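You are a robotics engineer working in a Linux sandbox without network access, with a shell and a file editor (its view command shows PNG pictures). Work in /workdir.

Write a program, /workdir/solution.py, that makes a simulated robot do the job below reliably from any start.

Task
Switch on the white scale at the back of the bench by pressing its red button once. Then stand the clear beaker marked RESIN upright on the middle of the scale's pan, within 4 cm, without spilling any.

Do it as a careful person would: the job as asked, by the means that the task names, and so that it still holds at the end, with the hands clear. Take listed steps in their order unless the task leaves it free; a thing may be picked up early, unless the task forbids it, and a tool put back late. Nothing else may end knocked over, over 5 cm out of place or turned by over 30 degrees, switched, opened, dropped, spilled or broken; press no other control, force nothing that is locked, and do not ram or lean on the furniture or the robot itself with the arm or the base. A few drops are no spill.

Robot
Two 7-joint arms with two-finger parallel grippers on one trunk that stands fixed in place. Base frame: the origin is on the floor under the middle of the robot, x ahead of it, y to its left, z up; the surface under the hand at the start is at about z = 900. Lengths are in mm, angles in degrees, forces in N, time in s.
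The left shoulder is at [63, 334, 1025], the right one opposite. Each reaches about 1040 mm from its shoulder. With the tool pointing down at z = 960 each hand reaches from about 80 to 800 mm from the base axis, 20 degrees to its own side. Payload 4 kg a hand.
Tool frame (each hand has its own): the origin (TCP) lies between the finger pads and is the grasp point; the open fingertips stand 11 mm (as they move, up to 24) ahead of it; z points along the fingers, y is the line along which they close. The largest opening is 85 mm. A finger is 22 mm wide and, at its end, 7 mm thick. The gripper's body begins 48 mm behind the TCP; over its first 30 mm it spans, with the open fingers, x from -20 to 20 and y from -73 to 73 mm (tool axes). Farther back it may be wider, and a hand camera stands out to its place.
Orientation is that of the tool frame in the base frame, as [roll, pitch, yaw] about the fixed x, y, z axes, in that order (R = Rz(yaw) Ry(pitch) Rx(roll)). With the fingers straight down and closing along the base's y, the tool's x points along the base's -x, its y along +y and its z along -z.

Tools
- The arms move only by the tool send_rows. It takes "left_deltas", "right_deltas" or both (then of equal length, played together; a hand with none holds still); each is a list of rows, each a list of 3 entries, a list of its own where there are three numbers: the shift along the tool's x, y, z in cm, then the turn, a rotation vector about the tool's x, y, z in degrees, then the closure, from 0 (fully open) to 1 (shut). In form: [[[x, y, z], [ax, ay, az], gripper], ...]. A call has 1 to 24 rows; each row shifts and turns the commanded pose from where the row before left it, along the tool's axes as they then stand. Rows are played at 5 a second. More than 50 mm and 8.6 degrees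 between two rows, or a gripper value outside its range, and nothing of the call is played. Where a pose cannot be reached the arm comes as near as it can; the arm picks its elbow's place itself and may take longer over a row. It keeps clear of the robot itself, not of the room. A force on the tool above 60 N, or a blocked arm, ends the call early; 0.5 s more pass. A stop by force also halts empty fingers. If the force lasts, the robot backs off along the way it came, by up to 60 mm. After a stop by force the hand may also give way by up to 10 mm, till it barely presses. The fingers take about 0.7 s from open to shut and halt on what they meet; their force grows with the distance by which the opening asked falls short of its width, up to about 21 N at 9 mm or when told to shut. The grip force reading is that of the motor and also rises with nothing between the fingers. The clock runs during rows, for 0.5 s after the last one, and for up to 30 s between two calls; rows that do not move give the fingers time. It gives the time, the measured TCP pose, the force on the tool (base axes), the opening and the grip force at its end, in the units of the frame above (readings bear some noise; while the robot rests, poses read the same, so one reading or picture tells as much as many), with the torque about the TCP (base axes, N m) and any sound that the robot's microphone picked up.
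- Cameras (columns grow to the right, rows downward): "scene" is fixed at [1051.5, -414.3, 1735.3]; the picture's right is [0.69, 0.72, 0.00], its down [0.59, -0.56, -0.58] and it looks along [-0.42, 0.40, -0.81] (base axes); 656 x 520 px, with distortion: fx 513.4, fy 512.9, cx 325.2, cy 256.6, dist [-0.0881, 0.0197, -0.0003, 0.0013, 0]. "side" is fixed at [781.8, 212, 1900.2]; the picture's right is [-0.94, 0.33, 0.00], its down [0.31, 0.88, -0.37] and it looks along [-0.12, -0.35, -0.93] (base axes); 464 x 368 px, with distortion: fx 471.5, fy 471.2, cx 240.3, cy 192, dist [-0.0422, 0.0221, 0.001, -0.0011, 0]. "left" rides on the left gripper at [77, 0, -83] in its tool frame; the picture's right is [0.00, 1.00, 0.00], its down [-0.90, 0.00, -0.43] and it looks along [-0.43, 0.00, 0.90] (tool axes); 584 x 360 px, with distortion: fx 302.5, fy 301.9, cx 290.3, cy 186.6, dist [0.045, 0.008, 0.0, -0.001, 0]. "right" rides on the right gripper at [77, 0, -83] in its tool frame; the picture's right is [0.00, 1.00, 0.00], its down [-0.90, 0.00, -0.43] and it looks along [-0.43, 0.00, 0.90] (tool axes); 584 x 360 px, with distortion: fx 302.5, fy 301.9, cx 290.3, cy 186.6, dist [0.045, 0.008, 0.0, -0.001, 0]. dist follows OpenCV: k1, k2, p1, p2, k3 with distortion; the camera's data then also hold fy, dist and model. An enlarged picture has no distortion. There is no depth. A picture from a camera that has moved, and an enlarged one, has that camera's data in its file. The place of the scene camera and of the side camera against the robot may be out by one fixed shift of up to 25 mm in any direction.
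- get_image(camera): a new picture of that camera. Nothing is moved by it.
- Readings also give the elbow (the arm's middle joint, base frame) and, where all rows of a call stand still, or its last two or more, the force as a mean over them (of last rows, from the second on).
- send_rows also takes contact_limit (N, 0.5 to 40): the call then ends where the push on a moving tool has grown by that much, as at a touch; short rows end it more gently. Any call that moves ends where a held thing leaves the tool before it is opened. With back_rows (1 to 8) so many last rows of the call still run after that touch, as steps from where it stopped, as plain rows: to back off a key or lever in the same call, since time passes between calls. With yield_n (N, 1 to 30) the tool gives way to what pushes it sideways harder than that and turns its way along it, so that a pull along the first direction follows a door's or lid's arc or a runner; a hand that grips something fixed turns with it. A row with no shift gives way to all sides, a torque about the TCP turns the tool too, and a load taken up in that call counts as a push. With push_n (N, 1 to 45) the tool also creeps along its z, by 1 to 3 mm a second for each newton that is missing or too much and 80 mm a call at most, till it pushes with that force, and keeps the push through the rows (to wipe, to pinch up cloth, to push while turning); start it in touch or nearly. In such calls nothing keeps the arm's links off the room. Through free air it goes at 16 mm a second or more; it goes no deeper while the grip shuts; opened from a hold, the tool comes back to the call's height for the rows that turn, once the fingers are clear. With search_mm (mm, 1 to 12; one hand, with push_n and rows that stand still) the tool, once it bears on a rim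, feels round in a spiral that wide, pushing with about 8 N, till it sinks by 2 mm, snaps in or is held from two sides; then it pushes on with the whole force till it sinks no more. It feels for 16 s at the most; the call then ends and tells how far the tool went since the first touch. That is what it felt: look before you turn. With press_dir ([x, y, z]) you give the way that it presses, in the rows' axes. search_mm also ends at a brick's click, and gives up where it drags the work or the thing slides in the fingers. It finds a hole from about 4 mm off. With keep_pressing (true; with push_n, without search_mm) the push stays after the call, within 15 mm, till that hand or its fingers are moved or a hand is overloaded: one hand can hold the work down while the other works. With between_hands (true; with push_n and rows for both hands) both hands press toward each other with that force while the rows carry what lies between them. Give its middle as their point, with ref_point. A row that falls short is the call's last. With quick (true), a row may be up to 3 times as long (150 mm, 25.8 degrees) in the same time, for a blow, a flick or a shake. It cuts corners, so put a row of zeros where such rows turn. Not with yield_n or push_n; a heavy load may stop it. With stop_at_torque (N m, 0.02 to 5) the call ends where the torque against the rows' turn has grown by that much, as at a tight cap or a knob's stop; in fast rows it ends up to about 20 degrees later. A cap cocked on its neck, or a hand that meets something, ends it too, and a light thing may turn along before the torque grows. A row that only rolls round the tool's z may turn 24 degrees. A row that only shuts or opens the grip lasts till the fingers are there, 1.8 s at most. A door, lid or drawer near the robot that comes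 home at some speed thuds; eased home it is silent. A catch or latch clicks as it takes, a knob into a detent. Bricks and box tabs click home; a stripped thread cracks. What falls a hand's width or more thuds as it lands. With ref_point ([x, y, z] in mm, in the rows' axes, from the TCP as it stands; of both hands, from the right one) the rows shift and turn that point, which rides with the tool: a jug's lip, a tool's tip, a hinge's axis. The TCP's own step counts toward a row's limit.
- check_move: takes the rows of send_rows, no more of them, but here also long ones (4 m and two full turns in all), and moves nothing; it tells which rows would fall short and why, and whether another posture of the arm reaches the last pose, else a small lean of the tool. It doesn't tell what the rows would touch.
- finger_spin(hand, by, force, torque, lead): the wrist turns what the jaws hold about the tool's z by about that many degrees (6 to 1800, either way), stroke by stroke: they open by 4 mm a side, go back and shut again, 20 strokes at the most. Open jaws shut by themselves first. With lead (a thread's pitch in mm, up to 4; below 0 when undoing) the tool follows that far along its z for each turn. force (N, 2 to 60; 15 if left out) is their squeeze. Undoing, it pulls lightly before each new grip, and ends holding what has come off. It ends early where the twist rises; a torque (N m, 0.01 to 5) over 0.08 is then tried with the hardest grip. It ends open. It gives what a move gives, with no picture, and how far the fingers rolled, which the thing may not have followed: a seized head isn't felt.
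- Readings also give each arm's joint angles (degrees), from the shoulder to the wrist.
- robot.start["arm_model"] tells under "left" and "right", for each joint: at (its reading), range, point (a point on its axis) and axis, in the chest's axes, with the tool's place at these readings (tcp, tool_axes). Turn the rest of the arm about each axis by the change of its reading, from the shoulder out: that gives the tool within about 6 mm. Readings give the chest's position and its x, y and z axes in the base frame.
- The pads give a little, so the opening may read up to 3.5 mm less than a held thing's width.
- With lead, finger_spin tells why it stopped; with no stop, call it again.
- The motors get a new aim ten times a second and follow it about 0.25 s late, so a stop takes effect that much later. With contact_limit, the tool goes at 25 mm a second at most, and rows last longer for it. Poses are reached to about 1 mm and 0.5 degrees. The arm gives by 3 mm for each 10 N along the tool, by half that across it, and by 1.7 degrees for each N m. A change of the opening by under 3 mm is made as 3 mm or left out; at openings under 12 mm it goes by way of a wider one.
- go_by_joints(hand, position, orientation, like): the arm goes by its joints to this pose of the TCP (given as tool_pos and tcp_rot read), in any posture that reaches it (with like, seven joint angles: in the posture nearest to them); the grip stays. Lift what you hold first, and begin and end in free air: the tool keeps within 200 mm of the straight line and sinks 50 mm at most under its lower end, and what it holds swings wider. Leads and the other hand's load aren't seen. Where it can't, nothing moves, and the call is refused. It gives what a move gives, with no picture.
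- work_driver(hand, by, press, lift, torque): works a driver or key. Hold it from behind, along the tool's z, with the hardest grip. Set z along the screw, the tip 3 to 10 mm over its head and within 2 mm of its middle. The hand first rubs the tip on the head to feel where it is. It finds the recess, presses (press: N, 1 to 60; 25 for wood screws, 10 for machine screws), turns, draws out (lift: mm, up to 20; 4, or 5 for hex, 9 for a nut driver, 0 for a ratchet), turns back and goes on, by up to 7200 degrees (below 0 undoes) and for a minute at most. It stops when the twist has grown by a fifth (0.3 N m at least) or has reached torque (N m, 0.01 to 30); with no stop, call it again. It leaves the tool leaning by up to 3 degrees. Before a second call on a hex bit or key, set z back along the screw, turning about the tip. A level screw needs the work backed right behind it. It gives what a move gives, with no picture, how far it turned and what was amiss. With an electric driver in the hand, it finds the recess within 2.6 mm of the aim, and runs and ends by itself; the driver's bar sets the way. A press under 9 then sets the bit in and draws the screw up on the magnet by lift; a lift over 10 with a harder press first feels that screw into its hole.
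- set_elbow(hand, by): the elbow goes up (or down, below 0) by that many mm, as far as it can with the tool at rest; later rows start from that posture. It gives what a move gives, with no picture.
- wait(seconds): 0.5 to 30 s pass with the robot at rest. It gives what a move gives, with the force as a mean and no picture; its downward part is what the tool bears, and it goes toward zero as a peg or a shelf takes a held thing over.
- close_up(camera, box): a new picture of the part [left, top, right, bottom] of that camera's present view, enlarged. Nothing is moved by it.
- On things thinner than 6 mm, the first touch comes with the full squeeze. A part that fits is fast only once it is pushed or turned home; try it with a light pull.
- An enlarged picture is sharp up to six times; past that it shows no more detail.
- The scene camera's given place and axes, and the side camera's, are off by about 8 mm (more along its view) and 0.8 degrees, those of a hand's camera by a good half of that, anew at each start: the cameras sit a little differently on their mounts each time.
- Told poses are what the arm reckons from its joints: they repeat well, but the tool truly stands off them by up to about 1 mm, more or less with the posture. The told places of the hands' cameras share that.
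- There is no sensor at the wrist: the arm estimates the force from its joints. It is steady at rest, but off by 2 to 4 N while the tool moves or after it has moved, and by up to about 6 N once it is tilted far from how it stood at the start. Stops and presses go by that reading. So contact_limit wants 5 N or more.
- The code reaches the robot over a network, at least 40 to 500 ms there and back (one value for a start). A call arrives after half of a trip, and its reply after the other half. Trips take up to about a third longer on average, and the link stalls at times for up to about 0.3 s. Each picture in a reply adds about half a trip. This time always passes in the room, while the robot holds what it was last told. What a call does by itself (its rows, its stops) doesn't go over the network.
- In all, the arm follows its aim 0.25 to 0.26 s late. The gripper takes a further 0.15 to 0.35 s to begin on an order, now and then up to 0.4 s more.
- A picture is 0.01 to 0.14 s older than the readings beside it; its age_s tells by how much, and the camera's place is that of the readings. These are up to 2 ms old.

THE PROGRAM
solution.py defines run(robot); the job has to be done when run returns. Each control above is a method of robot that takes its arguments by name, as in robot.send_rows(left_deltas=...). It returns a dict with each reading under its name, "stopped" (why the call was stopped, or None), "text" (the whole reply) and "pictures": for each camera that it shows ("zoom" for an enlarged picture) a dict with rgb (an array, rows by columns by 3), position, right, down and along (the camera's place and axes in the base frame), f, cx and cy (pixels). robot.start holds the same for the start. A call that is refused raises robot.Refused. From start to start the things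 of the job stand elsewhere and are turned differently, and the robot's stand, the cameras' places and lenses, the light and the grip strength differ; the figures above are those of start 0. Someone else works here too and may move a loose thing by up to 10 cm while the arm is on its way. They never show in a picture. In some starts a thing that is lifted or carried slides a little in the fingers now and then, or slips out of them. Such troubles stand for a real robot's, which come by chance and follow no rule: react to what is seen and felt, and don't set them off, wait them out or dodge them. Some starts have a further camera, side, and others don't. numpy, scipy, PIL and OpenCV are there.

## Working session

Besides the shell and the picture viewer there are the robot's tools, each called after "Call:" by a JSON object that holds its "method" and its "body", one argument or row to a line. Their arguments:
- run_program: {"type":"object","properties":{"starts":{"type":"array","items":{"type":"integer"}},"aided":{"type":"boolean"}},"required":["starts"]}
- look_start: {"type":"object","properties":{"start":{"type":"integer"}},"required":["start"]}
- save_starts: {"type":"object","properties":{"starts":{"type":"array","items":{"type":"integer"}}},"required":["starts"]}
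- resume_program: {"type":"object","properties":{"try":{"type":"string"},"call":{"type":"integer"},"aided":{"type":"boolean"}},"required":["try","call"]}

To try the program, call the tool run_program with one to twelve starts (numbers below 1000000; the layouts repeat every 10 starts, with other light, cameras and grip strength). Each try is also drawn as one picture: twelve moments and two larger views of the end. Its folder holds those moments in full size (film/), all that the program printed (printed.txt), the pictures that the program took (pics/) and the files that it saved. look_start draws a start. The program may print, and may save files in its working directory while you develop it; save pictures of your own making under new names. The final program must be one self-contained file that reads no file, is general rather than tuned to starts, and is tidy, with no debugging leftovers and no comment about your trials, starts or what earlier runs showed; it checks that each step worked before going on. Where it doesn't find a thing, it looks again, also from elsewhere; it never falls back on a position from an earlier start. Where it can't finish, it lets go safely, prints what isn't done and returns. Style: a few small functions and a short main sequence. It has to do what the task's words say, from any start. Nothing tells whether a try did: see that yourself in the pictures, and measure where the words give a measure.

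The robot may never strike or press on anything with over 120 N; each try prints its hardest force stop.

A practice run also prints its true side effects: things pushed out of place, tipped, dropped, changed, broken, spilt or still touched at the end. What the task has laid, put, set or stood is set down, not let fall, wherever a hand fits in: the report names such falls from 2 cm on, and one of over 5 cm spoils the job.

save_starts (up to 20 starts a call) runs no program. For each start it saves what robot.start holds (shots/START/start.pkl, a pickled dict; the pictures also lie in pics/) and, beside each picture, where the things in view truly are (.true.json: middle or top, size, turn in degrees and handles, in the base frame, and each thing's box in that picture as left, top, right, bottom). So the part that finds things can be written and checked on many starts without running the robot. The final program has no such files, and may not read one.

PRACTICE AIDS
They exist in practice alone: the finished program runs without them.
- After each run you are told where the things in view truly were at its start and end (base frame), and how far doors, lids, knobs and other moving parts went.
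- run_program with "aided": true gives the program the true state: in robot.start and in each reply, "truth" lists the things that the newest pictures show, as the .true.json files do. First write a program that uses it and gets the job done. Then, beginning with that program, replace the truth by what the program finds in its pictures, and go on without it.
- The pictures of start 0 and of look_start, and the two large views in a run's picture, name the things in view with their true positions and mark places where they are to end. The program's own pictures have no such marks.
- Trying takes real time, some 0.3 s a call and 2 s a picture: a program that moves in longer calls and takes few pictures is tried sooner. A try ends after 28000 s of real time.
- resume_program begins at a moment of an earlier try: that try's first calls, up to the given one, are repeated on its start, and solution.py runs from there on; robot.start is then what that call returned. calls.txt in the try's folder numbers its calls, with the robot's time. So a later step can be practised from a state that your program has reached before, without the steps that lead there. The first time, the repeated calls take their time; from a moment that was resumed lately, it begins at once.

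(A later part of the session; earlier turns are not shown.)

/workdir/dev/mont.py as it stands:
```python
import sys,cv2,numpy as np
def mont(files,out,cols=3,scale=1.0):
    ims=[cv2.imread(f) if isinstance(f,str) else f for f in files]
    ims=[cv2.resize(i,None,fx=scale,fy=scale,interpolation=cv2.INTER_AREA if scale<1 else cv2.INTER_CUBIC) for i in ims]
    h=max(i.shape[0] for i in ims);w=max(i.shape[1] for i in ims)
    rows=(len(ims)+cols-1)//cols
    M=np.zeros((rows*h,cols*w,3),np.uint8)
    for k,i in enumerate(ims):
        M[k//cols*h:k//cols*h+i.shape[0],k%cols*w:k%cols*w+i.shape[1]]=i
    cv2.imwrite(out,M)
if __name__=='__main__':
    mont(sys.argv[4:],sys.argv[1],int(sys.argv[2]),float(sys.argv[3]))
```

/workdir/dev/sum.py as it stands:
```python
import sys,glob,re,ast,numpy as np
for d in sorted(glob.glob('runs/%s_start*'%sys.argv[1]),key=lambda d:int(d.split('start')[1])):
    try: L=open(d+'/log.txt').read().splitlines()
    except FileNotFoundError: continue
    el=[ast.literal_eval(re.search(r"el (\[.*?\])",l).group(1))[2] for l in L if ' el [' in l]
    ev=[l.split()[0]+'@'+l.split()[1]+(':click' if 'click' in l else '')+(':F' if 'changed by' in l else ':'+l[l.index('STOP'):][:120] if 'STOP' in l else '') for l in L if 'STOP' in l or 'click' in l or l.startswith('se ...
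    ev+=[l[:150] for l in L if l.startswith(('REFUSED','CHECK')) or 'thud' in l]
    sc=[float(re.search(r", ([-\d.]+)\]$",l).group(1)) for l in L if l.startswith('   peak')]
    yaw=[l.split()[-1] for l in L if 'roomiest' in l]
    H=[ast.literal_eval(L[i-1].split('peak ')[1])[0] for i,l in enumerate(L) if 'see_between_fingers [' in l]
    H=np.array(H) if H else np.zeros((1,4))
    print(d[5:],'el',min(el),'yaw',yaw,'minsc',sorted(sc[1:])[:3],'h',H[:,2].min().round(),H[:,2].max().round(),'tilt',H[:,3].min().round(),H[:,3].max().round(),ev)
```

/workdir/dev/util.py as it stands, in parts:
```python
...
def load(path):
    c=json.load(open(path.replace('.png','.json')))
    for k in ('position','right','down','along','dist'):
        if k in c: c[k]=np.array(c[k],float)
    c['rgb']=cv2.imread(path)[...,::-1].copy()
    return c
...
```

Call:
{"method": "run_program", "body": {
  "starts": [130,231,332,433,534,635,736,837,938,1039,1140,1246]
}}

```text
start 130: the program ran to its end; ended at 113 s after 62 calls; force stops 0; side effects: none; picture: runs/009_start130/film.png
truly, at the start (base frame, mm): parts scale power button middle [832.0, -120.0, 942.0], slid to -0.0 (shut 0.0, open 4.0); resin cup middle [668.0, 64.0, 950.0], turned 17.0 degrees; parts scale pan top [955.0, -40.0, 973.0], turned -90.0 degrees; yellow valve spring retainer middle [580.0, 320.0, 955.0], slid to -0.0 (shut 0.0, open 16.0); brake disc middle [580.0, -223.0, 902.0], turned -90.0 degrees; finished parts bin middle [650.0, -53.0, 937.0], turned -90.0 degrees; valve spring middle [580.0, 320.0, 917.0], turned 90.0 degrees; blue valve spring retainer middle [655.0, 320.0, 955.0], slid to -0.0 (shut 0.0, open 16.0); valve spring middle [655.0, 320.0, 917.0], turned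 90.0 degrees
truly, at the end (base frame, mm): parts scale power button middle [832.0, -120.0, 942.0], slid to -0.0 (shut 0.0, open 4.0); resin cup middle [956.0, -41.0, 1023.0], turned 69.0 degrees; parts scale pan top [955.0, -40.0, 973.0], turned -90.0 degrees; parts scale tare button middle [832.0, -80.0, 942.0], slid to -0.0 (shut 0.0, open 4.0); finished parts bin middle [650.0, -53.0, 937.0], turned -90.0 degrees; centre nut middle [790.0, -340.0, 1004.0], turned 90.0 degrees; spring tester lever middle [911.0, 238.0, 1291.0], turned to -0.0 degrees (shut 0.0, open 70.0); spring tester ram middle [935.0, 300.0, 1157.0], slid to -0.0 (shut 0.0, open 75.0); brake disc middle [580.0, -223.0, 902.0], turned -90.0 degrees; spring tester zero button middle [843.0, 260.0, 924.0], slid to -0.0 (shut 0.0, open 4.0); screwdriver middle [350.0, 850.0, 912.0], turned -80.0 degrees; red valve spring retainer middle [730.0, 320.0, 955.0], slid to -0.0 (shut 0.0, open 16.0)
truly, parts that move: parts scale power button slides from 0 (shut) to 4 (open) mm: -0 at the start, -0 to 3.3 on the way, -0 at the end; yellow valve spring retainer slides from 0 (shut) to 16 (open) mm: -0 at the start, -0 to -0 on the way, -0 at the end; blue valve spring retainer slides from 0 (shut) to 16 (open) mm: -0 at the start, -0 to -0 on the way, -0 at the end; parts scale tare button slides from 0 (shut) to 4 (open) mm: -0 at the start, -0 to -0 on the way, -0 at the end; spring tester zero button slides from 0 (shut) to 4 (open) mm: -0 at the start, -0 to -0 on the way, -0 at the end; red valve spring retainer slides from 0 (shut) to 16 (open) mm: -0 at the start, -0 to -0 on the way, -0 at the end; red hub bearing slides from 0 (shut) to 14 (open) mm: 0 at the start, 0 to 0 on the way, 0 at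 the end; spring tester lever turns from 0 (shut) to 70 (open) degrees: -0 at the start, -0 to -0 on the way, -0 at the end
Done: the scale is on and the beaker stands on the middle of its pan.

start 231: the program ran to its end; ended at 103 s after 64 calls; force stops 0; side effects: none; picture: runs/009_start231/film.png
truly, at the start (base frame, mm): parts scale power button middle [833.0, -70.0, 942.0], slid to -0.0 (shut 0.0, open 4.0); resin cup middle [452.0, 184.0, 950.0], turned -37.0 degrees; parts scale pan top [955.0, 10.0, 973.0], turned -90.0 degrees; brake disc middle [503.0, -270.0, 902.0], turned -90.0 degrees; finished parts bin middle [573.0, -100.0, 937.0], turned -90.0 degrees; yellow valve spring retainer middle [580.0, 370.0, 955.0], slid to -0.0 (shut 0.0, open 16.0); valve spring middle [580.0, 370.0, 917.0], turned 90.0 degrees; centre nut middle [790.0, -290.0, 1004.0], turned 90.0 degrees; blue valve spring retainer middle [655.0, 370.0, 955.0], slid to -0.0 (shut 0.0, open 16.0)
truly, at the end (base frame, mm): parts scale power button middle [833.0, -70.0, 942.0], slid to -0.0 (shut 0.0, open 4.0); resin cup middle [957.0, 7.0, 1023.0], turned -69.0 degrees; parts scale pan top [955.0, 10.0, 973.0], turned -90.0 degrees; parts scale tare button middle [833.0, -30.0, 942.0], slid to -0.0 (shut 0.0, open 4.0); centre nut middle [790.0, -290.0, 1004.0], turned 90.0 degrees; finished parts bin middle [573.0, -100.0, 937.0], turned -90.0 degrees; spring tester lever middle [911.0, 288.0, 1291.0], turned to -0.0 degrees (shut 0.0, open 70.0); spring tester ram middle [935.0, 350.0, 1157.0], slid to -0.0 (shut 0.0, open 75.0); spring tester zero button middle [843.0, 310.0, 924.0], slid to -0.0 (shut 0.0, open 4.0); screwdriver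 middle [350.0, 900.0, 912.0], turned -80.0 degrees
truly, parts that move: parts scale power button slides from 0 (shut) to 4 (open) mm: -0 at the start, -0 to 3.7 on the way, -0 at the end; yellow valve spring retainer slides from 0 (shut) to 16 (open) mm: -0 at the start, -0 to -0 on the way, -0 at the end; blue valve spring retainer slides from 0 (shut) to 16 (open) mm: -0 at the start, -0 to -0 on the way, -0 at the end; parts scale tare button slides from 0 (shut) to 4 (open) mm: -0 at the start, -0 to -0 on the way, -0 at the end; spring tester zero button slides from 0 (shut) to 4 (open) mm: -0 at the start, -0 to -0 on the way, -0 at the end; red valve spring retainer slides from 0 (shut) to 16 (open) mm: -0 at the start, -0 to -0 on the way, -0 at the end; red hub bearing slides from 0 (shut) to 14 (open) mm: 0 at the start, 0 to 0 on the way, 0 at the end; gold hub bearing slides from 0 (shut) to 14 (open) mm: 0 at the start, 0 to 0 on the way, 0 at the end
Done: the scale is on and the beaker stands on the middle of its pan.

start 332: the program ran to its end; ended at 117 s after 71 calls; force stops 0; side effects: none; picture: runs/009_start332/film.png
truly, at the start (base frame, mm): parts scale power button middle [783.0, -120.0, 942.0], slid to -0.0 (shut 0.0, open 4.0); resin cup middle [324.0, 300.0, 950.0], turned 127.0 degrees; parts scale pan top [905.0, -40.0, 973.0], turned -90.0 degrees; finished parts bin middle [561.0, -150.0, 937.0], turned -90.0 degrees; yellow valve spring retainer middle [530.0, 320.0, 955.0], slid to -0.0 (shut 0.0, open 16.0); brake disc middle [491.0, -320.0, 902.0], turned -90.0 degrees; valve spring middle [530.0, 320.0, 917.0], turned 90.0 degrees; blue valve spring retainer middle [605.0, 320.0, 955.0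], slid to -0.0 (shut 0.0, open 16.0); valve spring middle [605.0, 320.0, 917.0], turned 90.0 degrees; red hub bearing middle [580.0, 430.0, 934.0], slid to 0.0 (shut 0.0, open 14.0); red valve spring retainer middle [680.0, 320.0, 955.0], slid to -0.0 (shut 0.0, open 16.0)
truly, at the end (base frame, mm): parts scale power button middle [783.0, -120.0, 942.0], slid to -0.0 (shut 0.0, open 4.0); resin cup middle [906.0, -43.0, 1023.0], turned 71.0 degrees; parts scale pan top [905.0, -40.0, 973.0], turned -90.0 degrees; parts scale tare button middle [783.0, -80.0, 942.0], slid to -0.0 (shut 0.0, open 4.0); centre nut middle [740.0, -340.0, 1004.0], turned 90.0 degrees; finished parts bin middle [561.0, -150.0, 937.0], turned -90.0 degrees; spring tester lever middle [861.0, 238.0, 1291.0], turned to -0.0 degrees (shut 0.0, open 70.0); spring tester ram middle [885.0, 300.0, 1157.0], slid to -0.0 (shut 0.0, open 75.0); spring tester zero button middle [793.0, 260.0, 924.0], slid to -0.0 (shut 0.0, open 4.0); screwdriver middle [300.0, 850.0, 912.0], turned -80.0 degrees; gold hub bearing middle [540.0, 550.0, 934.0], slid to 0.0 (shut 0.0, open 14.0)
truly, parts that move: parts scale power button slides from 0 (shut) to 4 (open) mm: -0 at the start, -0 to 2.9 on the way, -0 at the end; yellow valve spring retainer slides from 0 (shut) to 16 (open) mm: -0 at the start, -0 to -0 on the way, -0 at the end; blue valve spring retainer slides from 0 (shut) to 16 (open) mm: -0 at the start, -0 to -0 on the way, -0 at the end; red hub bearing slides from 0 (shut) to 14 (open) mm: 0 at the start, 0 to 0 on the way, 0 at the end; red valve spring retainer slides from 0 (shut) to 16 (open) mm: -0 at the start, -0 to -0 on the way, -0 at the end; gold hub bearing slides from 0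 (shut) to 14 (open) mm: 0 at the start, 0 to 0 on the way, 0 at the end; parts scale tare button slides from 0 (shut) to 4 (open) mm: -0 at the start, -0 to -0 on the way, -0 at the end; spring tester zero button slides from 0 (shut) to 4 (open) mm: -0 at the start, -0 to -0 on the way, -0 at the end
Done: the scale is on and the beaker stands on the middle of its pan.

start 433: the program ran to its end; ended at 115 s after 63 calls; force stops 0; side effects: none; picture: runs/009_start433/film.png
truly, at the start (base frame, mm): parts scale power button middle [833.0, -170.0, 942.0], slid to -0.0 (shut 0.0, open 4.0); resin cup middle [675.0, 7.0, 950.0], turned 106.0 degrees; parts scale pan top [955.0, -90.0, 973.0], turned -90.0 degrees; brake disc middle [505.0, -370.0, 902.0], turned -90.0 degrees; finished parts bin middle [575.0, -200.0, 937.0], turned -90.0 degrees; yellow valve spring retainer middle [580.0, 270.0, 955.0], slid to -0.0 (shut 0.0, open 16.0); valve spring middle [580.0, 270.0, 917.0], turned 90.0 degrees; blue valve spring retainer middle [655.0, 270.0, 955.0], slid to -0.0 (shut 0.0, open 16.0); valve spring middle [655.0, 270.0, 917.0], turned 90.0 degrees; red hub bearing middle [630.0, 380.0, 934.0], slid to 0.0 (shut 0.0, open 14.0)
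truly, at the end (base frame, mm): parts scale power button middle [833.0, -170.0, 942.0], slid to -0.0 (shut 0.0, open 4.0); resin cup middle [956.0, -90.0, 1023.0], turned 93.0 degrees; parts scale pan top [955.0, -90.0, 973.0], turned -90.0 degrees; parts scale tare button middle [833.0, -130.0, 942.0], slid to -0.0 (shut 0.0, open 4.0); centre nut middle [790.0, -390.0, 1004.0], turned 90.0 degrees; finished parts bin middle [575.0, -200.0, 937.0], turned -90.0 degrees; spring tester lever middle [911.0, 188.0, 1291.0], turned to -0.0 degrees (shut 0.0, open 70.0); spring tester ram middle [935.0, 250.0, 1157.0], slid to -0.0 (shut 0.0, open 75.0); spring tester zero button middle [843.0, 210.0, 924.0], slid to -0.0 (shut 0.0, open 4.0); screwdriver middle [350.0, 800.0, 912.0], turned -80.0 degrees; red valve spring retainer middle [730.0, 270.0, 955.0], slid to -0.0 (shut 0.0, open 16.0)
truly, parts that move: parts scale power button slides from 0 (shut) to 4 (open) mm: -0 at the start, -0 to 3.7 on the way, -0 at the end; yellow valve spring retainer slides from 0 (shut) to 16 (open) mm: -0 at the start, -0 to -0 on the way, -0 at the end; blue valve spring retainer slides from 0 (shut) to 16 (open) mm: -0 at the start, -0 to -0 on the way, -0 at the end; red hub bearing slides from 0 (shut) to 14 (open) mm: 0 at the start, 0 to 0 on the way, 0 at the end; parts scale tare button slides from 0 (shut) to 4 (open) mm: -0 at the start, -0 to -0 on the way, -0 at the end; spring tester zero button slides from 0 (shut) to 4 (open) mm: -0 at the start, -0 to -0 on the way, -0 at the end; red valve spring retainer slides from 0 (shut) to 16 (open) mm: -0 at the start, -0 to -0 on the way, -0 at the end; spring tester lever turns from 0 (shut) to 70 (open) degrees: -0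 at the start, -0 to -0 on the way, -0 at the end
Done: the scale is on and the beaker stands on the middle of its pan.

start 534: the program ran to its end; ended at 103 s after 61 calls; force stops 0; side effects: none; picture: runs/009_start534/film.png
truly, at the start (base frame, mm): parts scale power button middle [832.0, -70.0, 942.0], slid to -0.0 (shut 0.0, open 4.0); resin cup middle [655.0, 264.0, 950.0], turned -140.0 degrees; parts scale pan top [955.0, 10.0, 973.0], turned -90.0 degrees; brake disc middle [580.0, -145.0, 902.0], turned -90.0 degrees; finished parts bin middle [650.0, 25.0, 937.0], turned -90.0 degrees; yellow valve spring retainer middle [580.0, 370.0, 955.0], slid to -0.0 (shut 0.0, open 16.0)
truly, at the end (base frame, mm): parts scale power button middle [832.0, -70.0, 942.0], slid to -0.0 (shut 0.0, open 4.0); resin cup middle [955.0, 9.0, 1023.0], turned -160.0 degrees; parts scale pan top [955.0, 10.0, 973.0], turned -90.0 degrees; parts scale tare button middle [832.0, -30.0, 942.0], slid to -0.0 (shut 0.0, open 4.0); finished parts bin middle [650.0, 25.0, 937.0], turned -90.0 degrees; centre nut middle [790.0, -290.0, 1004.0], turned 90.0 degrees; spring tester lever middle [911.0, 288.0, 1291.0], turned to -0.0 degrees (shut 0.0, open 70.0); brake disc middle [580.0, -145.0, 902.0], turned -90.0 degrees; spring tester ram middle [935.0, 350.0, 1157.0], slid to -0.0 (shut 0.0, open 75.0); spring tester zero button middle [843.0, 310.0, 924.0], slid to -0.0 (shut 0.0, open 4.0); screwdriver middle [350.0, 900.0, 912.0], turned -80.0 degrees
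truly, parts that move: parts scale power button slides from 0 (shut) to 4 (open) mm: -0 at the start, -0 to 3.7 on the way, -0 at the end; yellow valve spring retainer slides from 0 (shut) to 16 (open) mm: -0 at the start, -0 to -0 on the way, -0 at the end; parts scale tare button slides from 0 (shut) to 4 (open) mm: -0 at the start, -0 to -0 on the way, -0 at the end; spring tester zero button slides from 0 (shut) to 4 (open) mm: -0 at the start, -0 to -0 on the way, -0 at the end; red valve spring retainer slides from 0 (shut) to 16 (open) mm: -0 at the start, -0 to -0 on the way, -0 at the end; blue valve spring retainer slides from 0 (shut) to 16 (open) mm: -0 at the start, -0 to -0 on the way, -0 at the end; red hub bearing slides from 0 (shut) to 14 (open) mm: 0 at the start, 0 to 0 on the way, 0 at the end; spring tester lever turns from 0 (shut) to 70 (open) degrees: -0 at the start, -0 to -0 on the way, -0 at the end
Done: the scale is on and the beaker stands on the middle of its pan.

start 635: the program ran to its end; ended at 105 s after 62 calls; force stops 0; side effects: none; picture: runs/009_start635/film.png
truly, at the start (base frame, mm): parts scale power button middle [732.0, -120.0, 942.0], slid to -0.0 (shut 0.0, open 4.0); resin cup middle [460.0, 173.0, 950.0], turned -91.0 degrees; parts scale pan top [855.0, -40.0, 973.0], turned -90.0 degrees; finished parts bin middle [487.0, -150.0, 937.0], turned -90.0 degrees; brake disc middle [417.0, -320.0, 902.0], turned -90.0 degrees; yellow valve spring retainer middle [480.0, 320.0, 955.0], slid to -0.0 (shut 0.0, open 16.0); valve spring middle [480.0, 320.0, 917.0], turned 90.0 degrees; centre nut middle [690.0, -340.0, 1004.0], turned 90.0 degrees; blue valve spring retainer middle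 [555.0, 320.0, 955.0], slid to -0.0 (shut 0.0, open 16.0); valve spring middle [555.0, 320.0, 917.0], turned 90.0 degrees; red valve spring retainer middle [630.0, 320.0, 955.0], slid to -0.0 (shut 0.0, open 16.0); parts scale tare button middle [732.0, -80.0, 942.0], slid to -0.0 (shut 0.0, open 4.0); valve spring middle [630.0, 320.0, 917.0], turned 90.0 degrees; red hub bearing middle [530.0, 430.0, 934.0], slid to 0.0 (shut 0.0, open 14.0); wheel hub middle [530.0, 430.0, 914.0], turned 90.0 degrees
truly, at the end (base frame, mm): parts scale power button middle [732.0, -120.0, 942.0], slid to -0.0 (shut 0.0, open 4.0); resin cup middle [855.0, -41.0, 1023.0], turned -122.0 degrees; parts scale pan top [855.0, -40.0, 973.0], turned -90.0 degrees; parts scale tare button middle [732.0, -80.0, 942.0], slid to -0.0 (shut 0.0, open 4.0); centre nut middle [690.0, -340.0, 1004.0], turned 90.0 degrees; finished parts bin middle [487.0, -150.0, 937.0], turned -90.0 degrees; spring tester lever middle [811.0, 238.0, 1291.0], turned to -0.0 degrees (shut 0.0, open 70.0); spring tester ram middle [835.0, 300.0, 1157.0], slid to -0.0 (shut 0.0, open 75.0); spring tester zero button middle [743.0, 260.0, 924.0], slid to -0.0 (shut 0.0, open 4.0); screwdriver middle [250.0, 850.0, 912.0], turned -80.0 degrees; gold hub bearing middle [490.0, 550.0, 934.0], slid to 0.0 (shut 0.0, open 14.0); wheel hub middle [490.0, 550.0, 914.0], turned 90.0 degrees
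truly, parts that move: parts scale power button slides from 0 (shut) to 4 (open) mm: -0 at the start, -0 to 3.7 on the way, -0 at the end; yellow valve spring retainer slides from 0 (shut) to 16 (open) mm: -0 at the start, -0 to -0 on the way, -0 at the end; blue valve spring retainer slides from 0 (shut) to 16 (open) mm: -0 at the start, -0 to -0 on the way, -0 at the end; red valve spring retainer slides from 0 (shut) to 16 (open) mm: -0 at the start, -0 to -0 on the way, -0 at the end; parts scale tare button slides from 0 (shut) to 4 (open) mm: -0 at the start, -0 to -0 on the way, -0 at the end; red hub bearing slides from 0 (shut) to 14 (open) mm: 0 at the start, 0 to 0 on the way, 0 at the end; gold hub bearing slides from 0 (shut) to 14 (open) mm: 0 at the start, 0 to 0 on the way, 0 at the end; spring tester zero button slides from 0 (shut) to 4 (open) mm: -0 at the start, -0 to -0 on the way, -0 at the end
Done: the scale is on and the beaker stands on the middle of its pan.

start 736: the program ran to its end; ended at 102 s after 64 calls; force stops 0; side effects: none; picture: runs/009_start736/film.png
truly, at the start (base frame, mm): parts scale power button middle [733.0, -170.0, 942.0], slid to -0.0 (shut 0.0, open 4.0); resin cup middle [416.0, 366.0, 950.0], turned -1.0 degrees; parts scale pan top [855.0, -90.0, 973.0], turned -90.0 degrees; yellow valve spring retainer middle [480.0, 270.0, 955.0], slid to -0.0 (shut 0.0, open 16.0); brake disc middle [480.0, -261.0, 902.0], turned -90.0 degrees; finished parts bin middle [550.0, -91.0, 937.0], turned -90.0 degrees; valve spring middle [480.0, 270.0, 917.0], turned 90.0 degrees; blue valve spring retainer middle [555.0, 270.0, 955.0], slid to -0.0 (shut 0.0, open 16.0); valve spring middle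 [555.0, 270.0, 917.0], turned 90.0 degrees; red valve spring retainer middle [630.0, 270.0, 955.0], slid to -0.0 (shut 0.0, open 16.0); red hub bearing middle [530.0, 380.0, 934.0], slid to 0.0 (shut 0.0, open 14.0); wheel hub middle [530.0, 380.0, 914.0], turned 90.0 degrees; valve spring middle [630.0, 270.0, 917.0], turned 90.0 degrees; parts scale tare button middle [733.0, -130.0, 942.0], slid to -0.0 (shut 0.0, open 4.0); centre nut middle [690.0, -390.0, 1004.0], turned 90.0 degrees
truly, at the end (base frame, mm): parts scale power button middle [733.0, -170.0, 942.0], slid to -0.0 (shut 0.0, open 4.0); resin cup middle [857.0, -88.0, 1023.0], turned -34.0 degrees; parts scale pan top [855.0, -90.0, 973.0], turned -90.0 degrees; parts scale tare button middle [733.0, -130.0, 942.0], slid to -0.0 (shut 0.0, open 4.0); finished parts bin middle [550.0, -91.0, 937.0], turned -90.0 degrees; centre nut middle [690.0, -390.0, 1004.0], turned 90.0 degrees; spring tester lever middle [811.0, 188.0, 1291.0], turned to -0.0 degrees (shut 0.0, open 70.0); screwdriver middle [250.0, 800.0, 912.0], turned -80.0 degrees; brake disc middle [480.0, -261.0, 902.0], turned -90.0 degrees; spring tester ram middle [835.0, 250.0, 1157.0], slid to -0.0 (shut 0.0, open 75.0); spring tester zero button middle [743.0, 210.0, 924.0], slid to -0.0 (shut 0.0, open 4.0); gold hub bearing middle [490.0, 500.0, 934.0], slid to 0.0 (shut 0.0, open 14.0); wheel bearing middle [500.0, 770.0, 906.0], turned -90.0 degrees; red valve spring retainer middle [630.0, 270.0, 955.0], slid to -0.0 (shut 0.0, open 16.0); wheel hub middle [490.0, 500.0, 914.0], turned 90.0 degrees
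truly, parts that move: parts scale power button slides from 0 (shut) to 4 (open) mm: -0 at the start, -0 to 3.1 on the way, -0 at the end; yellow valve spring retainer slides from 0 (shut) to 16 (open) mm: -0 at the start, -0 to -0 on the way, -0 at the end; blue valve spring retainer slides from 0 (shut) to 16 (open) mm: -0 at the start, -0 to -0 on the way, -0 at the end; red valve spring retainer slides from 0 (shut) to 16 (open) mm: -0 at the start, -0 to -0 on the way, -0 at the end; red hub bearing slides from 0 (shut) to 14 (open) mm: 0 at the start, 0 to 0 on the way, 0 at the end; parts scale tare button slides from 0 (shut) to 4 (open) mm: -0 at the start, -0 to -0 on the way, -0 at the end; gold hub bearing slides from 0 (shut) to 14 (open) mm: 0 at the start, 0 to 0 on the way, 0 at the end; spring tester zero button slides from 0 (shut) to 4 (open) mm: -0 at the start, -0 to -0 on the way, -0 at the end
Done: the scale is on and the beaker stands on the middle of its pan.

start 837: the program ran to its end; ended at 99 s after 65 calls; force stops 0; side effects: none; picture: runs/009_start837/film.png
truly, at the start (base frame, mm): parts scale power button middle [783.0, -120.0, 942.0], slid to -0.0 (shut 0.0, open 4.0); resin cup middle [377.0, 239.0, 950.0], turned 121.0 degrees; parts scale pan top [905.0, -40.0, 973.0], turned -90.0 degrees; brake disc middle [530.0, -208.0, 902.0], turned -90.0 degrees; yellow valve spring retainer middle [530.0, 320.0, 955.0], slid to -0.0 (shut 0.0, open 16.0); valve spring middle [530.0, 320.0, 917.0], turned 90.0 degrees; finished parts bin middle [600.0, -38.0, 937.0], turned -90.0 degrees; blue valve spring retainer middle [605.0, 320.0, 955.0], slid to -0.0 (shut 0.0, open 16.0); valve spring middle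 [605.0, 320.0, 917.0], turned 90.0 degrees; red valve spring retainer middle [680.0, 320.0, 955.0], slid to -0.0 (shut 0.0, open 16.0); red hub bearing middle [580.0, 430.0, 934.0], slid to 0.0 (shut 0.0, open 14.0)
truly, at the end (base frame, mm): parts scale power button middle [783.0, -120.0, 942.0], slid to -0.0 (shut 0.0, open 4.0); resin cup middle [906.0, -44.0, 1023.0], turned 79.0 degrees; parts scale pan top [905.0, -40.0, 973.0], turned -90.0 degrees; parts scale tare button middle [783.0, -80.0, 942.0], slid to -0.0 (shut 0.0, open 4.0); finished parts bin middle [600.0, -38.0, 937.0], turned -90.0 degrees; centre nut middle [740.0, -340.0, 1004.0], turned 90.0 degrees; spring tester lever middle [861.0, 238.0, 1291.0], turned to -0.0 degrees (shut 0.0, open 70.0); brake disc middle [530.0, -208.0, 902.0], turned -90.0 degrees; spring tester ram middle [885.0, 300.0, 1157.0], slid to -0.0 (shut 0.0, open 75.0); spring tester zero button middle [793.0, 260.0, 924.0], slid to -0.0 (shut 0.0, open 4.0); screwdriver middle [300.0, 850.0, 912.0], turned -80.0 degrees; gold hub bearing middle [540.0, 550.0, 934.0], slid to 0.0 (shut 0.0, open 14.0)
truly, parts that move: parts scale power button slides from 0 (shut) to 4 (open) mm: -0 at the start, -0 to 2.9 on the way, -0 at the end; yellow valve spring retainer slides from 0 (shut) to 16 (open) mm: -0 at the start, -0 to -0 on the way, -0 at the end; blue valve spring retainer slides from 0 (shut) to 16 (open) mm: -0 at the start, -0 to -0 on the way, -0 at the end; red valve spring retainer slides from 0 (shut) to 16 (open) mm: -0 at the start, -0 to -0 on the way, -0 at the end; red hub bearing slides from 0 (shut) to 14 (open) mm: 0 at the start, 0 to 0 on the way, 0 at the end; gold hub bearing slides from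 0 (shut) to 14 (open) mm: 0 at the start, 0 to 0 on the way, 0 at the end; parts scale tare button slides from 0 (shut) to 4 (open) mm: -0 at the start, -0 to -0 on the way, -0 at the end; spring tester zero button slides from 0 (shut) to 4 (open) mm: -0 at the start, -0 to -0 on the way, -0 at the end
Done: the scale is on and the beaker stands on the middle of its pan.

start 938: the program ran to its end; ended at 96 s after 61 calls; force stops 0; side effects: none; picture: runs/009_start938/film.png
truly, at the start (base frame, mm): parts scale power button middle [782.0, -120.0, 942.0], slid to -0.0 (shut 0.0, open 4.0); resin cup middle [592.0, 218.0, 950.0], turned 161.0 degrees; parts scale pan top [905.0, -40.0, 973.0], turned -90.0 degrees; yellow valve spring retainer middle [530.0, 320.0, 955.0], slid to -0.0 (shut 0.0, open 16.0); valve spring middle [530.0, 320.0, 917.0], turned 90.0 degrees; blue valve spring retainer middle [605.0, 320.0, 955.0], slid to -0.0 (shut 0.0, open 16.0); valve spring middle [605.0, 320.0, 917.0], turned 90.0 degrees; red valve spring retainer middle [680.0, 320.0, 955.0], slid to -0.0 (shut 0.0, open 16.0); finished parts bin middle [600.0, -117.0, 937.0], turned -90.0 degrees; red hub bearing middle [580.0, 430.0, 934.0], slid to 0.0 (shut 0.0, open 14.0); brake disc middle [530.0, -287.0, 902.0], turned -90.0 degrees; wheel hub middle [580.0, 430.0, 914.0], turned 90.0 degrees; valve spring middle [680.0, 320.0, 917.0], turned 90.0 degrees; gold hub bearing middle [540.0, 550.0, 934.0], slid to 0.0 (shut 0.0, open 14.0); spring tester zero button middle [793.0, 260.0, 924.0], slid to -0.0 (shut 0.0, open 4.0)
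truly, at the end (base frame, mm): parts scale power button middle [782.0, -120.0, 942.0], slid to -0.0 (shut 0.0, open 4.0); resin cup middle [907.0, -42.0, 1023.0], turned 134.0 degrees; parts scale pan top [905.0, -40.0, 973.0], turned -90.0 degrees; parts scale tare button middle [782.0, -80.0, 942.0], slid to -0.0 (shut 0.0, open 4.0); finished parts bin middle [600.0, -117.0, 937.0], turned -90.0 degrees; centre nut middle [740.0, -340.0, 1004.0], turned 90.0 degrees; spring tester lever middle [861.0, 238.0, 1291.0], turned to -0.0 degrees (shut 0.0, open 70.0); spring tester ram middle [885.0, 300.0, 1157.0], slid to -0.0 (shut 0.0, open 75.0); spring tester zero button middle [793.0, 260.0, 924.0], slid to -0.0 (shut 0.0, open 4.0); brake disc middle [530.0, -287.0, 902.0], turned -90.0 degrees; gold hub bearing middle [540.0, 550.0, 934.0], slid to 0.0 (shut 0.0, open 14.0)
truly, parts that move: parts scale power button slides from 0 (shut) to 4 (open) mm: -0 at the start, -0 to 3.7 on the way, -0 at the end; yellow valve spring retainer slides from 0 (shut) to 16 (open) mm: -0 at the start, -0 to -0 on the way, -0 at the end; blue valve spring retainer slides from 0 (shut) to 16 (open) mm: -0 at the start, -0 to -0 on the way, -0 at the end; red valve spring retainer slides from 0 (shut) to 16 (open) mm: -0 at the start, -0 to -0 on the way, -0 at the end; red hub bearing slides from 0 (shut) to 14 (open) mm: 0 at the start, 0 to 0 on the way, 0 at the end; gold hub bearing slides from 0 (shut) to 14 (open) mm: 0 at the start, 0 to 0 on the way, 0 at the end; spring tester zero button slides from 0 (shut) to 4 (open) mm: -0 at the start, -0 to -0 on the way, -0 at the end; parts scale tare button slides from 0 (shut) to 4 (open) mm: -0 at the start, -0 to -0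 on the way, -0 at the end
Done: the scale is on and the beaker stands on the middle of its pan.

start 1039: the program ran to its end; ended at 105 s after 71 calls; force stops 0; side effects: none; picture: runs/009_start1039/film.png
truly, at the start (base frame, mm): parts scale power button middle [833.0, -120.0, 942.0], slid to -0.0 (shut 0.0, open 4.0); resin cup middle [337.0, 250.0, 950.0], turned -23.0 degrees; parts scale pan top [955.0, -40.0, 973.0], turned -90.0 degrees; brake disc middle [580.0, -143.0, 902.0], turned -90.0 degrees; yellow valve spring retainer middle [580.0, 320.0, 955.0], slid to -0.0 (shut 0.0, open 16.0); valve spring middle [580.0, 320.0, 917.0], turned 90.0 degrees; finished parts bin middle [650.0, 27.0, 937.0], turned -90.0 degrees; blue valve spring retainer middle [655.0, 320.0, 955.0], slid to -0.0 (shut 0.0, open 16.0); valve spring middle [655.0, 320.0, 917.0], turned 90.0 degrees
truly, at the end (base frame, mm): parts scale power button middle [833.0, -120.0, 942.0], slid to -0.0 (shut 0.0, open 4.0); resin cup middle [955.0, -40.0, 1023.0], turned -60.0 degrees; parts scale pan top [955.0, -40.0, 973.0], turned -90.0 degrees; parts scale tare button middle [833.0, -80.0, 942.0], slid to -0.0 (shut 0.0, open 4.0); centre nut middle [790.0, -340.0, 1004.0], turned 90.0 degrees; finished parts bin middle [650.0, 27.0, 937.0], turned -90.0 degrees; spring tester lever middle [911.0, 238.0, 1291.0], turned to -0.0 degrees (shut 0.0, open 70.0); brake disc middle [580.0, -143.0, 902.0], turned -90.0 degrees; spring tester ram middle [935.0, 300.0, 1157.0], slid to -0.0 (shut 0.0, open 75.0); spring tester zero button middle [843.0, 260.0, 924.0], slid to -0.0 (shut 0.0, open 4.0); screwdriver middle [350.0, 850.0, 912.0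], turned -80.0 degrees; red valve spring retainer middle [730.0, 320.0, 955.0], slid to -0.0 (shut 0.0, open 16.0)
truly, parts that move: parts scale power button slides from 0 (shut) to 4 (open) mm: -0 at the start, -0 to 3.8 on the way, -0 at the end; yellow valve spring retainer slides from 0 (shut) to 16 (open) mm: -0 at the start, -0 to -0 on the way, -0 at the end; blue valve spring retainer slides from 0 (shut) to 16 (open) mm: -0 at the start, -0 to -0 on the way, -0 at the end; parts scale tare button slides from 0 (shut) to 4 (open) mm: -0 at the start, -0 to -0 on the way, -0 at the end; spring tester zero button slides from 0 (shut) to 4 (open) mm: -0 at the start, -0 to -0 on the way, -0 at the end; red valve spring retainer slides from 0 (shut) to 16 (open) mm: -0 at the start, -0 to -0 on the way, -0 at the end; red hub bearing slides from 0 (shut) to 14 (open) mm: 0 at the start, 0 to 0 on the way, 0 at the end; gold hub bearing slides from 0 (shut) to 14 (open) mm: 0 at the start, 0 to 0 on the way, 0 at the end
Done: the scale is on and the beaker stands on the middle of its pan.

start 1140: the program ran to its end; ended at 121 s after 59 calls; force stops 0; side effects: none; picture: runs/009_start1140/film.png
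truly, at the start (base frame, mm): parts scale power button middle [832.0, -120.0, 942.0], slid to -0.0 (shut 0.0, open 4.0); resin cup middle [668.0, 64.0, 950.0], turned 17.0 degrees; parts scale pan top [955.0, -40.0, 973.0], turned -90.0 degrees; brake disc middle [580.0, -223.0, 902.0], turned -90.0 degrees; yellow valve spring retainer middle [580.0, 320.0, 955.0], slid to -0.0 (shut 0.0, open 16.0); finished parts bin middle [650.0, -53.0, 937.0], turned -90.0 degrees; valve spring middle [580.0, 320.0, 917.0], turned 90.0 degrees; blue valve spring retainer middle [655.0, 320.0, 955.0], slid to -0.0 (shut 0.0, open 16.0); centre nut middle [790.0, -340.0, 1004.0], turned 90.0 degrees; valve spring middle [655.0, 320.0, 917.0], turned 90.0 degrees; brake disc middle [590.0, -523.0, 902.0], turned -90.0 degrees
truly, at the end (base frame, mm): parts scale power button middle [832.0, -120.0, 942.0], slid to -0.0 (shut 0.0, open 4.0); resin cup middle [955.0, -43.0, 1023.0], turned 69.0 degrees; parts scale pan top [955.0, -40.0, 973.0], turned -90.0 degrees; parts scale tare button middle [832.0, -80.0, 942.0], slid to -0.0 (shut 0.0, open 4.0); finished parts bin middle [650.0, -53.0, 937.0], turned -90.0 degrees; centre nut middle [790.0, -340.0, 1004.0], turned 90.0 degrees; spring tester lever middle [911.0, 238.0, 1291.0], turned to -0.0 degrees (shut 0.0, open 70.0); brake disc middle [580.0, -223.0, 902.0], turned -90.0 degrees; spring tester ram middle [935.0, 300.0, 1157.0], slid to -0.0 (shut 0.0, open 75.0); spring tester zero button middle [843.0, 260.0, 924.0], slid to -0.0 (shut 0.0, open 4.0); screwdriver middle [350.0, 850.0, 912.0], turned -80.0 degrees; red valve spring retainer middle [730.0, 320.0, 955.0], slid to -0.0 (shut 0.0, open 16.0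)
truly, parts that move: parts scale power button slides from 0 (shut) to 4 (open) mm: -0 at the start, -0 to 3 on the way, -0 at the end; yellow valve spring retainer slides from 0 (shut) to 16 (open) mm: -0 at the start, -0 to -0 on the way, -0 at the end; blue valve spring retainer slides from 0 (shut) to 16 (open) mm: -0 at the start, -0 to -0 on the way, -0 at the end; parts scale tare button slides from 0 (shut) to 4 (open) mm: -0 at the start, -0 to -0 on the way, -0 at the end; spring tester zero button slides from 0 (shut) to 4 (open) mm: -0 at the start, -0 to -0 on the way, -0 at the end; red valve spring retainer slides from 0 (shut) to 16 (open) mm: -0 at the start, -0 to -0 on the way, -0 at the end; red hub bearing slides from 0 (shut) to 14 (open) mm: 0 at the start, 0 to 0 on the way, 0 at the end; spring tester lever turns from 0 (shut) to 70 (open) degrees: -0 at the start, -0 to -0 on the way, -0 at the end
Done: the scale is on and the beaker stands on the middle of its pan.

start 1246: the program ran to its end; ended at 121 s after 65 calls; force stops 0; side effects: none; picture: runs/009_start1246/film.png
truly, at the start (base frame, mm): parts scale power button middle [732.0, -170.0, 942.0], slid to -0.0 (shut 0.0, open 4.0); resin cup middle [416.0, 366.0, 950.0], turned -1.0 degrees; parts scale pan top [855.0, -90.0, 973.0], turned -90.0 degrees; yellow valve spring retainer middle [480.0, 270.0, 955.0], slid to -0.0 (shut 0.0, open 16.0); finished parts bin middle [550.0, -91.0, 937.0], turned -90.0 degrees; brake disc middle [480.0, -261.0, 902.0], turned -90.0 degrees; valve spring middle [480.0, 270.0, 917.0], turned 90.0 degrees; blue valve spring retainer middle [555.0, 270.0, 955.0], slid to -0.0 (shut 0.0, open 16.0); valve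 spring middle [555.0, 270.0, 917.0], turned 90.0 degrees; red valve spring retainer middle [630.0, 270.0, 955.0], slid to -0.0 (shut 0.0, open 16.0); red hub bearing middle [530.0, 380.0, 934.0], slid to 0.0 (shut 0.0, open 14.0); wheel hub middle [530.0, 380.0, 914.0], turned 90.0 degrees; valve spring middle [630.0, 270.0, 917.0], turned 90.0 degrees; parts scale tare button middle [732.0, -130.0, 942.0], slid to -0.0 (shut 0.0, open 4.0)
truly, at the end (base frame, mm): resin cup middle [857.0, -90.0, 1023.0], turned -33.0 degrees; parts scale pan top [855.0, -90.0, 973.0], turned -90.0 degrees; finished parts bin middle [550.0, -91.0, 937.0], turned -90.0 degrees; centre nut middle [690.0, -390.0, 1004.0], turned 90.0 degrees; spring tester lever middle [811.0, 188.0, 1291.0], turned to -0.0 degrees (shut 0.0, open 70.0); screwdriver middle [250.0, 800.0, 912.0], turned -80.0 degrees; brake disc middle [480.0, -261.0, 902.0], turned -90.0 degrees; spring tester ram middle [835.0, 250.0, 1157.0], slid to -0.0 (shut 0.0, open 75.0); spring tester zero button middle [743.0, 210.0, 924.0], slid to -0.0 (shut 0.0, open 4.0); gold hub bearing middle [490.0, 500.0, 934.0], slid to 0.0 (shut 0.0, open 14.0); wheel bearing middle [500.0, 770.0, 906.0], turned -90.0 degrees; red valve spring retainer middle [630.0, 270.0, 955.0], slid to -0.0 (shut 0.0, open 16.0); wheel hub middle [490.0, 500.0, 914.0], turned 90.0 degrees
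truly, parts that move: parts scale power button slides from 0 (shut) to 4 (open) mm: -0 at the start, -0 to 3.5 on the way, -0 at the end; yellow valve spring retainer slides from 0 (shut) to 16 (open) mm: -0 at the start, -0 to -0 on the way, -0 at the end; blue valve spring retainer slides from 0 (shut) to 16 (open) mm: -0 at the start, -0 to -0 on the way, -0 at the end; red valve spring retainer slides from 0 (shut) to 16 (open) mm: -0 at the start, -0 to -0 on the way, -0 at the end; red hub bearing slides from 0 (shut) to 14 (open) mm: 0 at the start, 0 to 0 on the way, 0 at the end; parts scale tare button slides from 0 (shut) to 4 (open) mm: -0 at the start, -0 to -0 on the way, -0 at the end; gold hub bearing slides from 0 (shut) to 14 (open) mm: 0 at the start, 0 to 0 on the way, 0 at the end; spring tester zero button slides from 0 (shut) to 4 (open) mm: -0 at the start, -0 to -0 on the way, -0 at the end
Done: the scale is on and the beaker stands on the middle of its pan.
```

```bash
cd /workdir && python dev/sum.py 009; grep -E "click" runs/009_start*/log.txt | sed 's/ q \[.*\] op/ op/' | cut -c1-130
```

```text
009_start130 el 1218.0 yaw ['-31.61'] minsc [0.69, 0.71, 0.71] h 49.0 69.0 tilt -12.0 27.0 ['send_rows@28.4:click:F']
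009_start231 el 1224.9 yaw ['53.13'] minsc [0.7, 0.74, 0.75] h 48.0 50.0 tilt -1.0 1.0 ['send_rows@27.0:click:F', 'send_rows@95.9:F']
009_start332 el 1293.9 yaw ['67.48'] minsc [0.71, 0.74, 0.75] h 40.0 50.0 tilt -2.0 1.0 ['send_rows@27.1:click:F', 'send_rows@109.0:F']
009_start433 el 1264.2 yaw ['24.11'] minsc [0.65, 0.65, 0.66] h 34.0 51.0 tilt -1.0 4.0 ['send_rows@28.8:click:F']
009_start534 el 1229.8 yaw ['45.43'] minsc [0.7, 0.74, 0.74] h 48.0 50.0 tilt -1.0 1.0 ['send_rows@26.9:click:F', 'send_rows@95.5:F']
009_start635 el 1323.1 yaw ['51.94'] minsc [0.77, 0.77, 0.77] h 48.0 50.0 tilt -1.0 1.0 ['send_rows@28.1:click:F', 'send_rows@97.2:F']
009_start736 el 1313.0 yaw ['48.41'] minsc [0.65, 0.67, 0.68] h 52.0 57.0 tilt -2.0 3.0 ['send_rows@25.6:click:F', 'send_rows@95.6:F']
009_start837 el 1292.0 yaw ['61.13'] minsc [0.66, 0.68, 0.68] h 47.0 49.0 tilt -1.0 1.0 ['send_rows@25.4:click:F', 'send_rows@92.1:F']
009_start938 el 1290.1 yaw ['46.19'] minsc [0.68, 0.69, 0.69] h 48.0 50.0 tilt -3.0 3.0 ['send_rows@26.6:click:F', 'send_rows@89.0:F']
009_start1039 el 1253.0 yaw ['64.78'] minsc [0.71, 0.72, 0.72] h 39.0 50.0 tilt -1.0 1.0 ['send_rows@26.8:click:F']
009_start1140 el 1216.7 yaw ['-31.71'] minsc [0.68, 0.68, 0.71] h 49.0 69.0 tilt -1.0 7.0 ['send_rows@29.9:click:F', 'send_rows@111.9:F']
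009_start1246 el 1313.0 yaw ['48.25'] minsc [0.63, 0.66, 0.69] h 49.0 51.0 tilt -2.0 1.0 ['send_rows@29.7:click:F', 'send_rows@112.8:F']
runs/009_start1039/log.txt:send_rows 26.8 [807.5, -119.1, 955.1] [-179.8, -37.8, -1.1] F [-2.0, -0.3, -3.1] op 0.0 17.6 click STOP
runs/009_start1140/log.txt:send_rows 29.9 [807.0, -120.3, 954.2] [180.0, -37.5, -0.6] F [-3.6, 1.0, 0.4] op 0.0 11.5 click STOP st
runs/009_start1246/log.txt:send_rows 29.7 [707.6, -169.8, 954.9] [179.8, -37.6, -0.3] F [-3.7, -2.1, 1.2] op 0.0 24.2 click STOP s
runs/009_start130/log.txt:send_rows 28.4 [807.1, -120.2, 953.9] [179.6, -37.4, -0.5] F [-5.6, 0.3, 0.9] op 0.0 11.2 click STOP sto
runs/009_start231/log.txt:send_rows 27.0 [807.2, -69.2, 954.8] [180.0, -37.5, -1.2] F [-4.1, -0.3, 0.6] op 0.0 23.1 click STOP sto
runs/009_start332/log.txt:send_rows 27.1 [757.1, -118.4, 954.1] [179.7, -37.3, -0.7] F [-4.3, 1.0, 1.1] op 0.0 29.3 click STOP sto
runs/009_start433/log.txt:send_rows 28.8 [807.6, -171.1, 954.2] [179.6, -37.6, -0.2] F [-5.2, -1.3, 1.6] op 0.0 15.3 click STOP st
runs/009_start534/log.txt:send_rows 26.9 [807.7, -69.0, 954.2] [179.8, -37.4, -0.8] F [-3.1, 0.3, 2.1] op 0.0 18.7 click STOP stop
runs/009_start635/log.txt:send_rows 28.1 [707.8, -119.2, 954.4] [-179.9, -37.5, -1.0] F [-4.0, -2.9, 1.0] op 0.0 26.8 click STOP s
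runs/009_start736/log.txt:send_rows 25.6 [707.5, -169.1, 953.8] [-179.8, -37.7, 0.1] F [-5.3, 1.0, 0.1] op 0.0 32.1 click STOP sto
runs/009_start837/log.txt:send_rows 25.4 [756.9, -121.7, 954.6] [179.4, -37.5, -0.9] F [-4.4, 0.4, -2.5] op 0.0 28.1 click STOP st
runs/009_start938/log.txt:send_rows 26.6 [757.3, -119.8, 954.1] [179.9, -37.9, -1.2] F [-3.7, -2.3, 0.9] op 0.0 20.0 click STOP st
```

```bash
cd /workdir && for s in 130 1140 433; do echo == $s; sed -n '/PIC 8/,$p' runs/009_start$s/log.txt | grep -v -e PIC -e see_between | sed 's/ q \[.*\] op/ op/' | cut -c1-125 | head -22; done
cat > dev/t10.py <<'E'
import sys; sys.path.insert(0,'dev')
import pickle
from mont import mont
ims=[]
for d in sys.argv[1:]:
    ims+=[s['pic']['rgb'][...,::-1] for s in pickle.load(open('runs/'+d+'/shots.pkl','rb')) if s['caller']=='beaker_in_hand']
mont(ims,'view/a.png',4,0.55)
E
python dev/t10.py 009_start130 009_start1140
```

```text
== 130
   peak [[3.92, -0.22, 49.24, -0.1], 0.85]
send_rows 78.4 [664.5, 65.5, 950.5] [-179.7, -66.0, -31.9] F [-0.6, 0.7, 1.5] op 73.9 21.0  None
   peak [[5.18, -0.14, 49.08, 0.68], 0.84]
send_rows 82.1 [663.1, 67.0, 1055.1] [-180.0, -66.4, -31.6] F [0.3, -0.1, -2.4] op 73.9 19.9  None
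   peak [[4.6, -0.54, 49.39, -0.93], 0.71]
   peak [[4.66, -0.36, 48.62, -0.78], 0.71]
send_rows 88.0 [813.2, 9.8, 1057.0] [179.0, -65.8, -4.8] F [-2.3, 1.1, -1.1] op 73.9 20.8  None
   peak [[13.85, 4.95, 69.21, 27.14], 0.78]
send_rows 92.5 [950.6, -48.6, 1031.9] [-179.2, -81.7, 17.4] F [-2.4, 1.3, -0.6] op 73.3 19.5  None
   peak [[4.01, -1.05, 50.91, -11.87], 0.72]
send_rows 95.8 [952.1, -42.2, 1055.0] [-179.7, -70.2, 17.8] F [-1.8, 1.0, -0.8] op 73.3 19.8  None
   peak [[5.17, -1.21, 50.03, -1.56], 0.74]
   peak [[5.75, -1.25, 49.4, -1.83], 0.74]
send_rows 103.6 [952.5, -42.3, 1021.3] [-179.4, -70.4, 17.5] F [-1.9, 1.0, 4.2] op 73.3 19.7  None
   peak [[5.06, -0.72, 49.81, -1.55], 0.76]
send_rows 107.7 [952.6, -42.3, 1021.3] [-179.5, -70.3, 17.6] F [-1.3, 0.6, 0.7] op 85.3 0.0  None
send_rows 109.7 [900.4, -59.4, 1026.7] [-179.4, -70.3, 17.6] F [-1.7, 1.0, 0.1] op 85.3 0.0  None
send_rows 110.6 [899.9, -59.6, 1031.5] [-179.4, -70.3, 17.5] F [-1.7, 0.0, 0.4] op 85.3 0.0  None
send_rows 112.3 [852.6, -75.3, 1129.4] [-179.3, -70.2, 17.4] F [-0.8, 0.5, -0.5] op 85.3 0.0  None
   peak [[955.9, -40.63], 0.78]
== 1140
   peak [[2.8, -0.21, 49.76, -0.47], 0.93]
send_rows 86.5 [665.3, 65.4, 950.9] [179.3, -66.0, -31.0] F [-2.8, 2.0, 3.8] op 73.7 20.9  None
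   peak [[3.79, -0.58, 49.91, -0.63], 0.92]
send_rows 90.8 [664.9, 65.2, 1054.6] [-179.7, -65.6, -32.0] F [-0.7, 0.7, -0.1] op 73.7 20.5  None
   peak [[3.74, -1.29, 49.43, 0.21], 0.79]
   peak [[3.62, -1.21, 49.52, 0.33], 0.79]
send_rows 97.5 [814.5, 9.4, 1055.3] [-179.9, -65.6, -5.8] F [0.1, 1.0, -1.2] op 72.1 17.7  None
   peak [[8.09, -0.96, 61.69, 6.82], 0.8]
send_rows 102.9 [947.7, -45.7, 1041.5] [-179.2, -72.8, 17.1] F [-0.6, 0.6, -0.8] op 70.7 20.2  None
   peak [[8.59, 0.79, 68.87, 0.93], 0.68]
   peak [[8.44, 0.35, 68.76, 1.01], 0.68]
send_rows 111.9 [948.4, -45.4, 1006.0] [-179.4, -73.0, 17.2] F [-0.2, -0.1, 3.7] op 70.7 20.3  STOP stopped in row 22 (right 
   peak [[8.1, -0.17, 67.73, 1.04], 0.71]
send_rows 115.5 [948.3, -45.0, 1006.0] [-179.6, -73.0, 17.4] F [-0.2, 0.4, 3.3] op 85.3 0.0  None
send_rows 117.8 [895.3, -62.1, 1016.4] [-179.5, -73.0, 17.3] F [1.0, 1.8, 2.7] op 85.3 0.1  None
send_rows 120.4 [848.2, -76.9, 1129.7] [-179.4, -72.9, 17.3] F [1.1, 2.1, 1.6] op 85.3 0.0  None
   peak [[955.16, -43.12], 0.81]
== 433
   peak [[1.06, -0.0, 50.54, 1.12], 0.8]
send_rows 77.1 [673.3, 5.0, 950.7] [179.9, -65.9, 24.3] F [-3.2, -1.9, 3.9] op 74.0 25.1  None
   peak [[3.35, -1.14, 49.06, -1.46], 0.85]
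send_rows 81.2 [672.4, 6.4, 1055.6] [-179.7, -64.8, 24.0] F [-3.2, -0.7, 0.5] op 74.7 25.1  None
   peak [[2.66, -1.4, 34.32, 3.71], 0.66]
send_rows 84.2 [672.4, 6.5, 1070.1] [180.0, -68.2, 24.3] F [-3.8, -1.2, -0.2] op 74.7 24.7  None
   peak [[2.18, -2.23, 36.5, 1.96], 0.65]
   peak [[2.33, -1.99, 36.41, 1.68], 0.65]
send_rows 90.7 [823.0, -48.0, 1068.2] [179.4, -69.9, 19.7] F [-2.9, -1.9, -1.0] op 74.7 24.8  None
send_rows 91.8 [821.8, -44.8, 1070.2] [179.4, -69.9, 19.6] F [-3.5, -0.2, -0.4] op 74.7 24.9  None
   peak [[2.58, -1.24, 35.35, -1.47], 0.75]
send_rows 96.2 [954.1, -90.9, 1068.6] [-179.4, -68.5, 15.1] F [-3.3, -1.3, 0.2] op 74.4 24.8  None
   peak [[3.38, -0.78, 37.78, 0.75], 0.71]
   peak [[3.27, -0.83, 37.84, 0.85], 0.71]
send_rows 104.3 [954.0, -90.8, 1035.3] [-179.6, -69.1, 15.3] F [-5.0, -2.1, 5.0] op 74.4 24.8  None
   peak [[3.71, -1.03, 37.7, -0.02], 0.73]
send_rows 108.6 [954.0, -90.8, 1035.3] [-179.7, -69.2, 15.3] F [-4.3, -1.8, 1.5] op 85.1 0.0  None
send_rows 110.9 [900.7, -105.2, 1041.2] [-179.6, -68.7, 15.3] F [-2.3, -0.3, 1.7] op 85.1 0.0  None
send_rows 111.9 [901.2, -106.2, 1045.4] [-179.7, -69.1, 15.3] F [-2.6, -1.8, 1.1] op 85.1 0.0  None
send_rows 114.0 [853.7, -119.4, 1129.7] [-179.6, -69.1, 15.3] F [-2.8, -1.8, 1.9] op 85.1 0.1  None
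   peak [[957.94, -91.7], 0.77]
```

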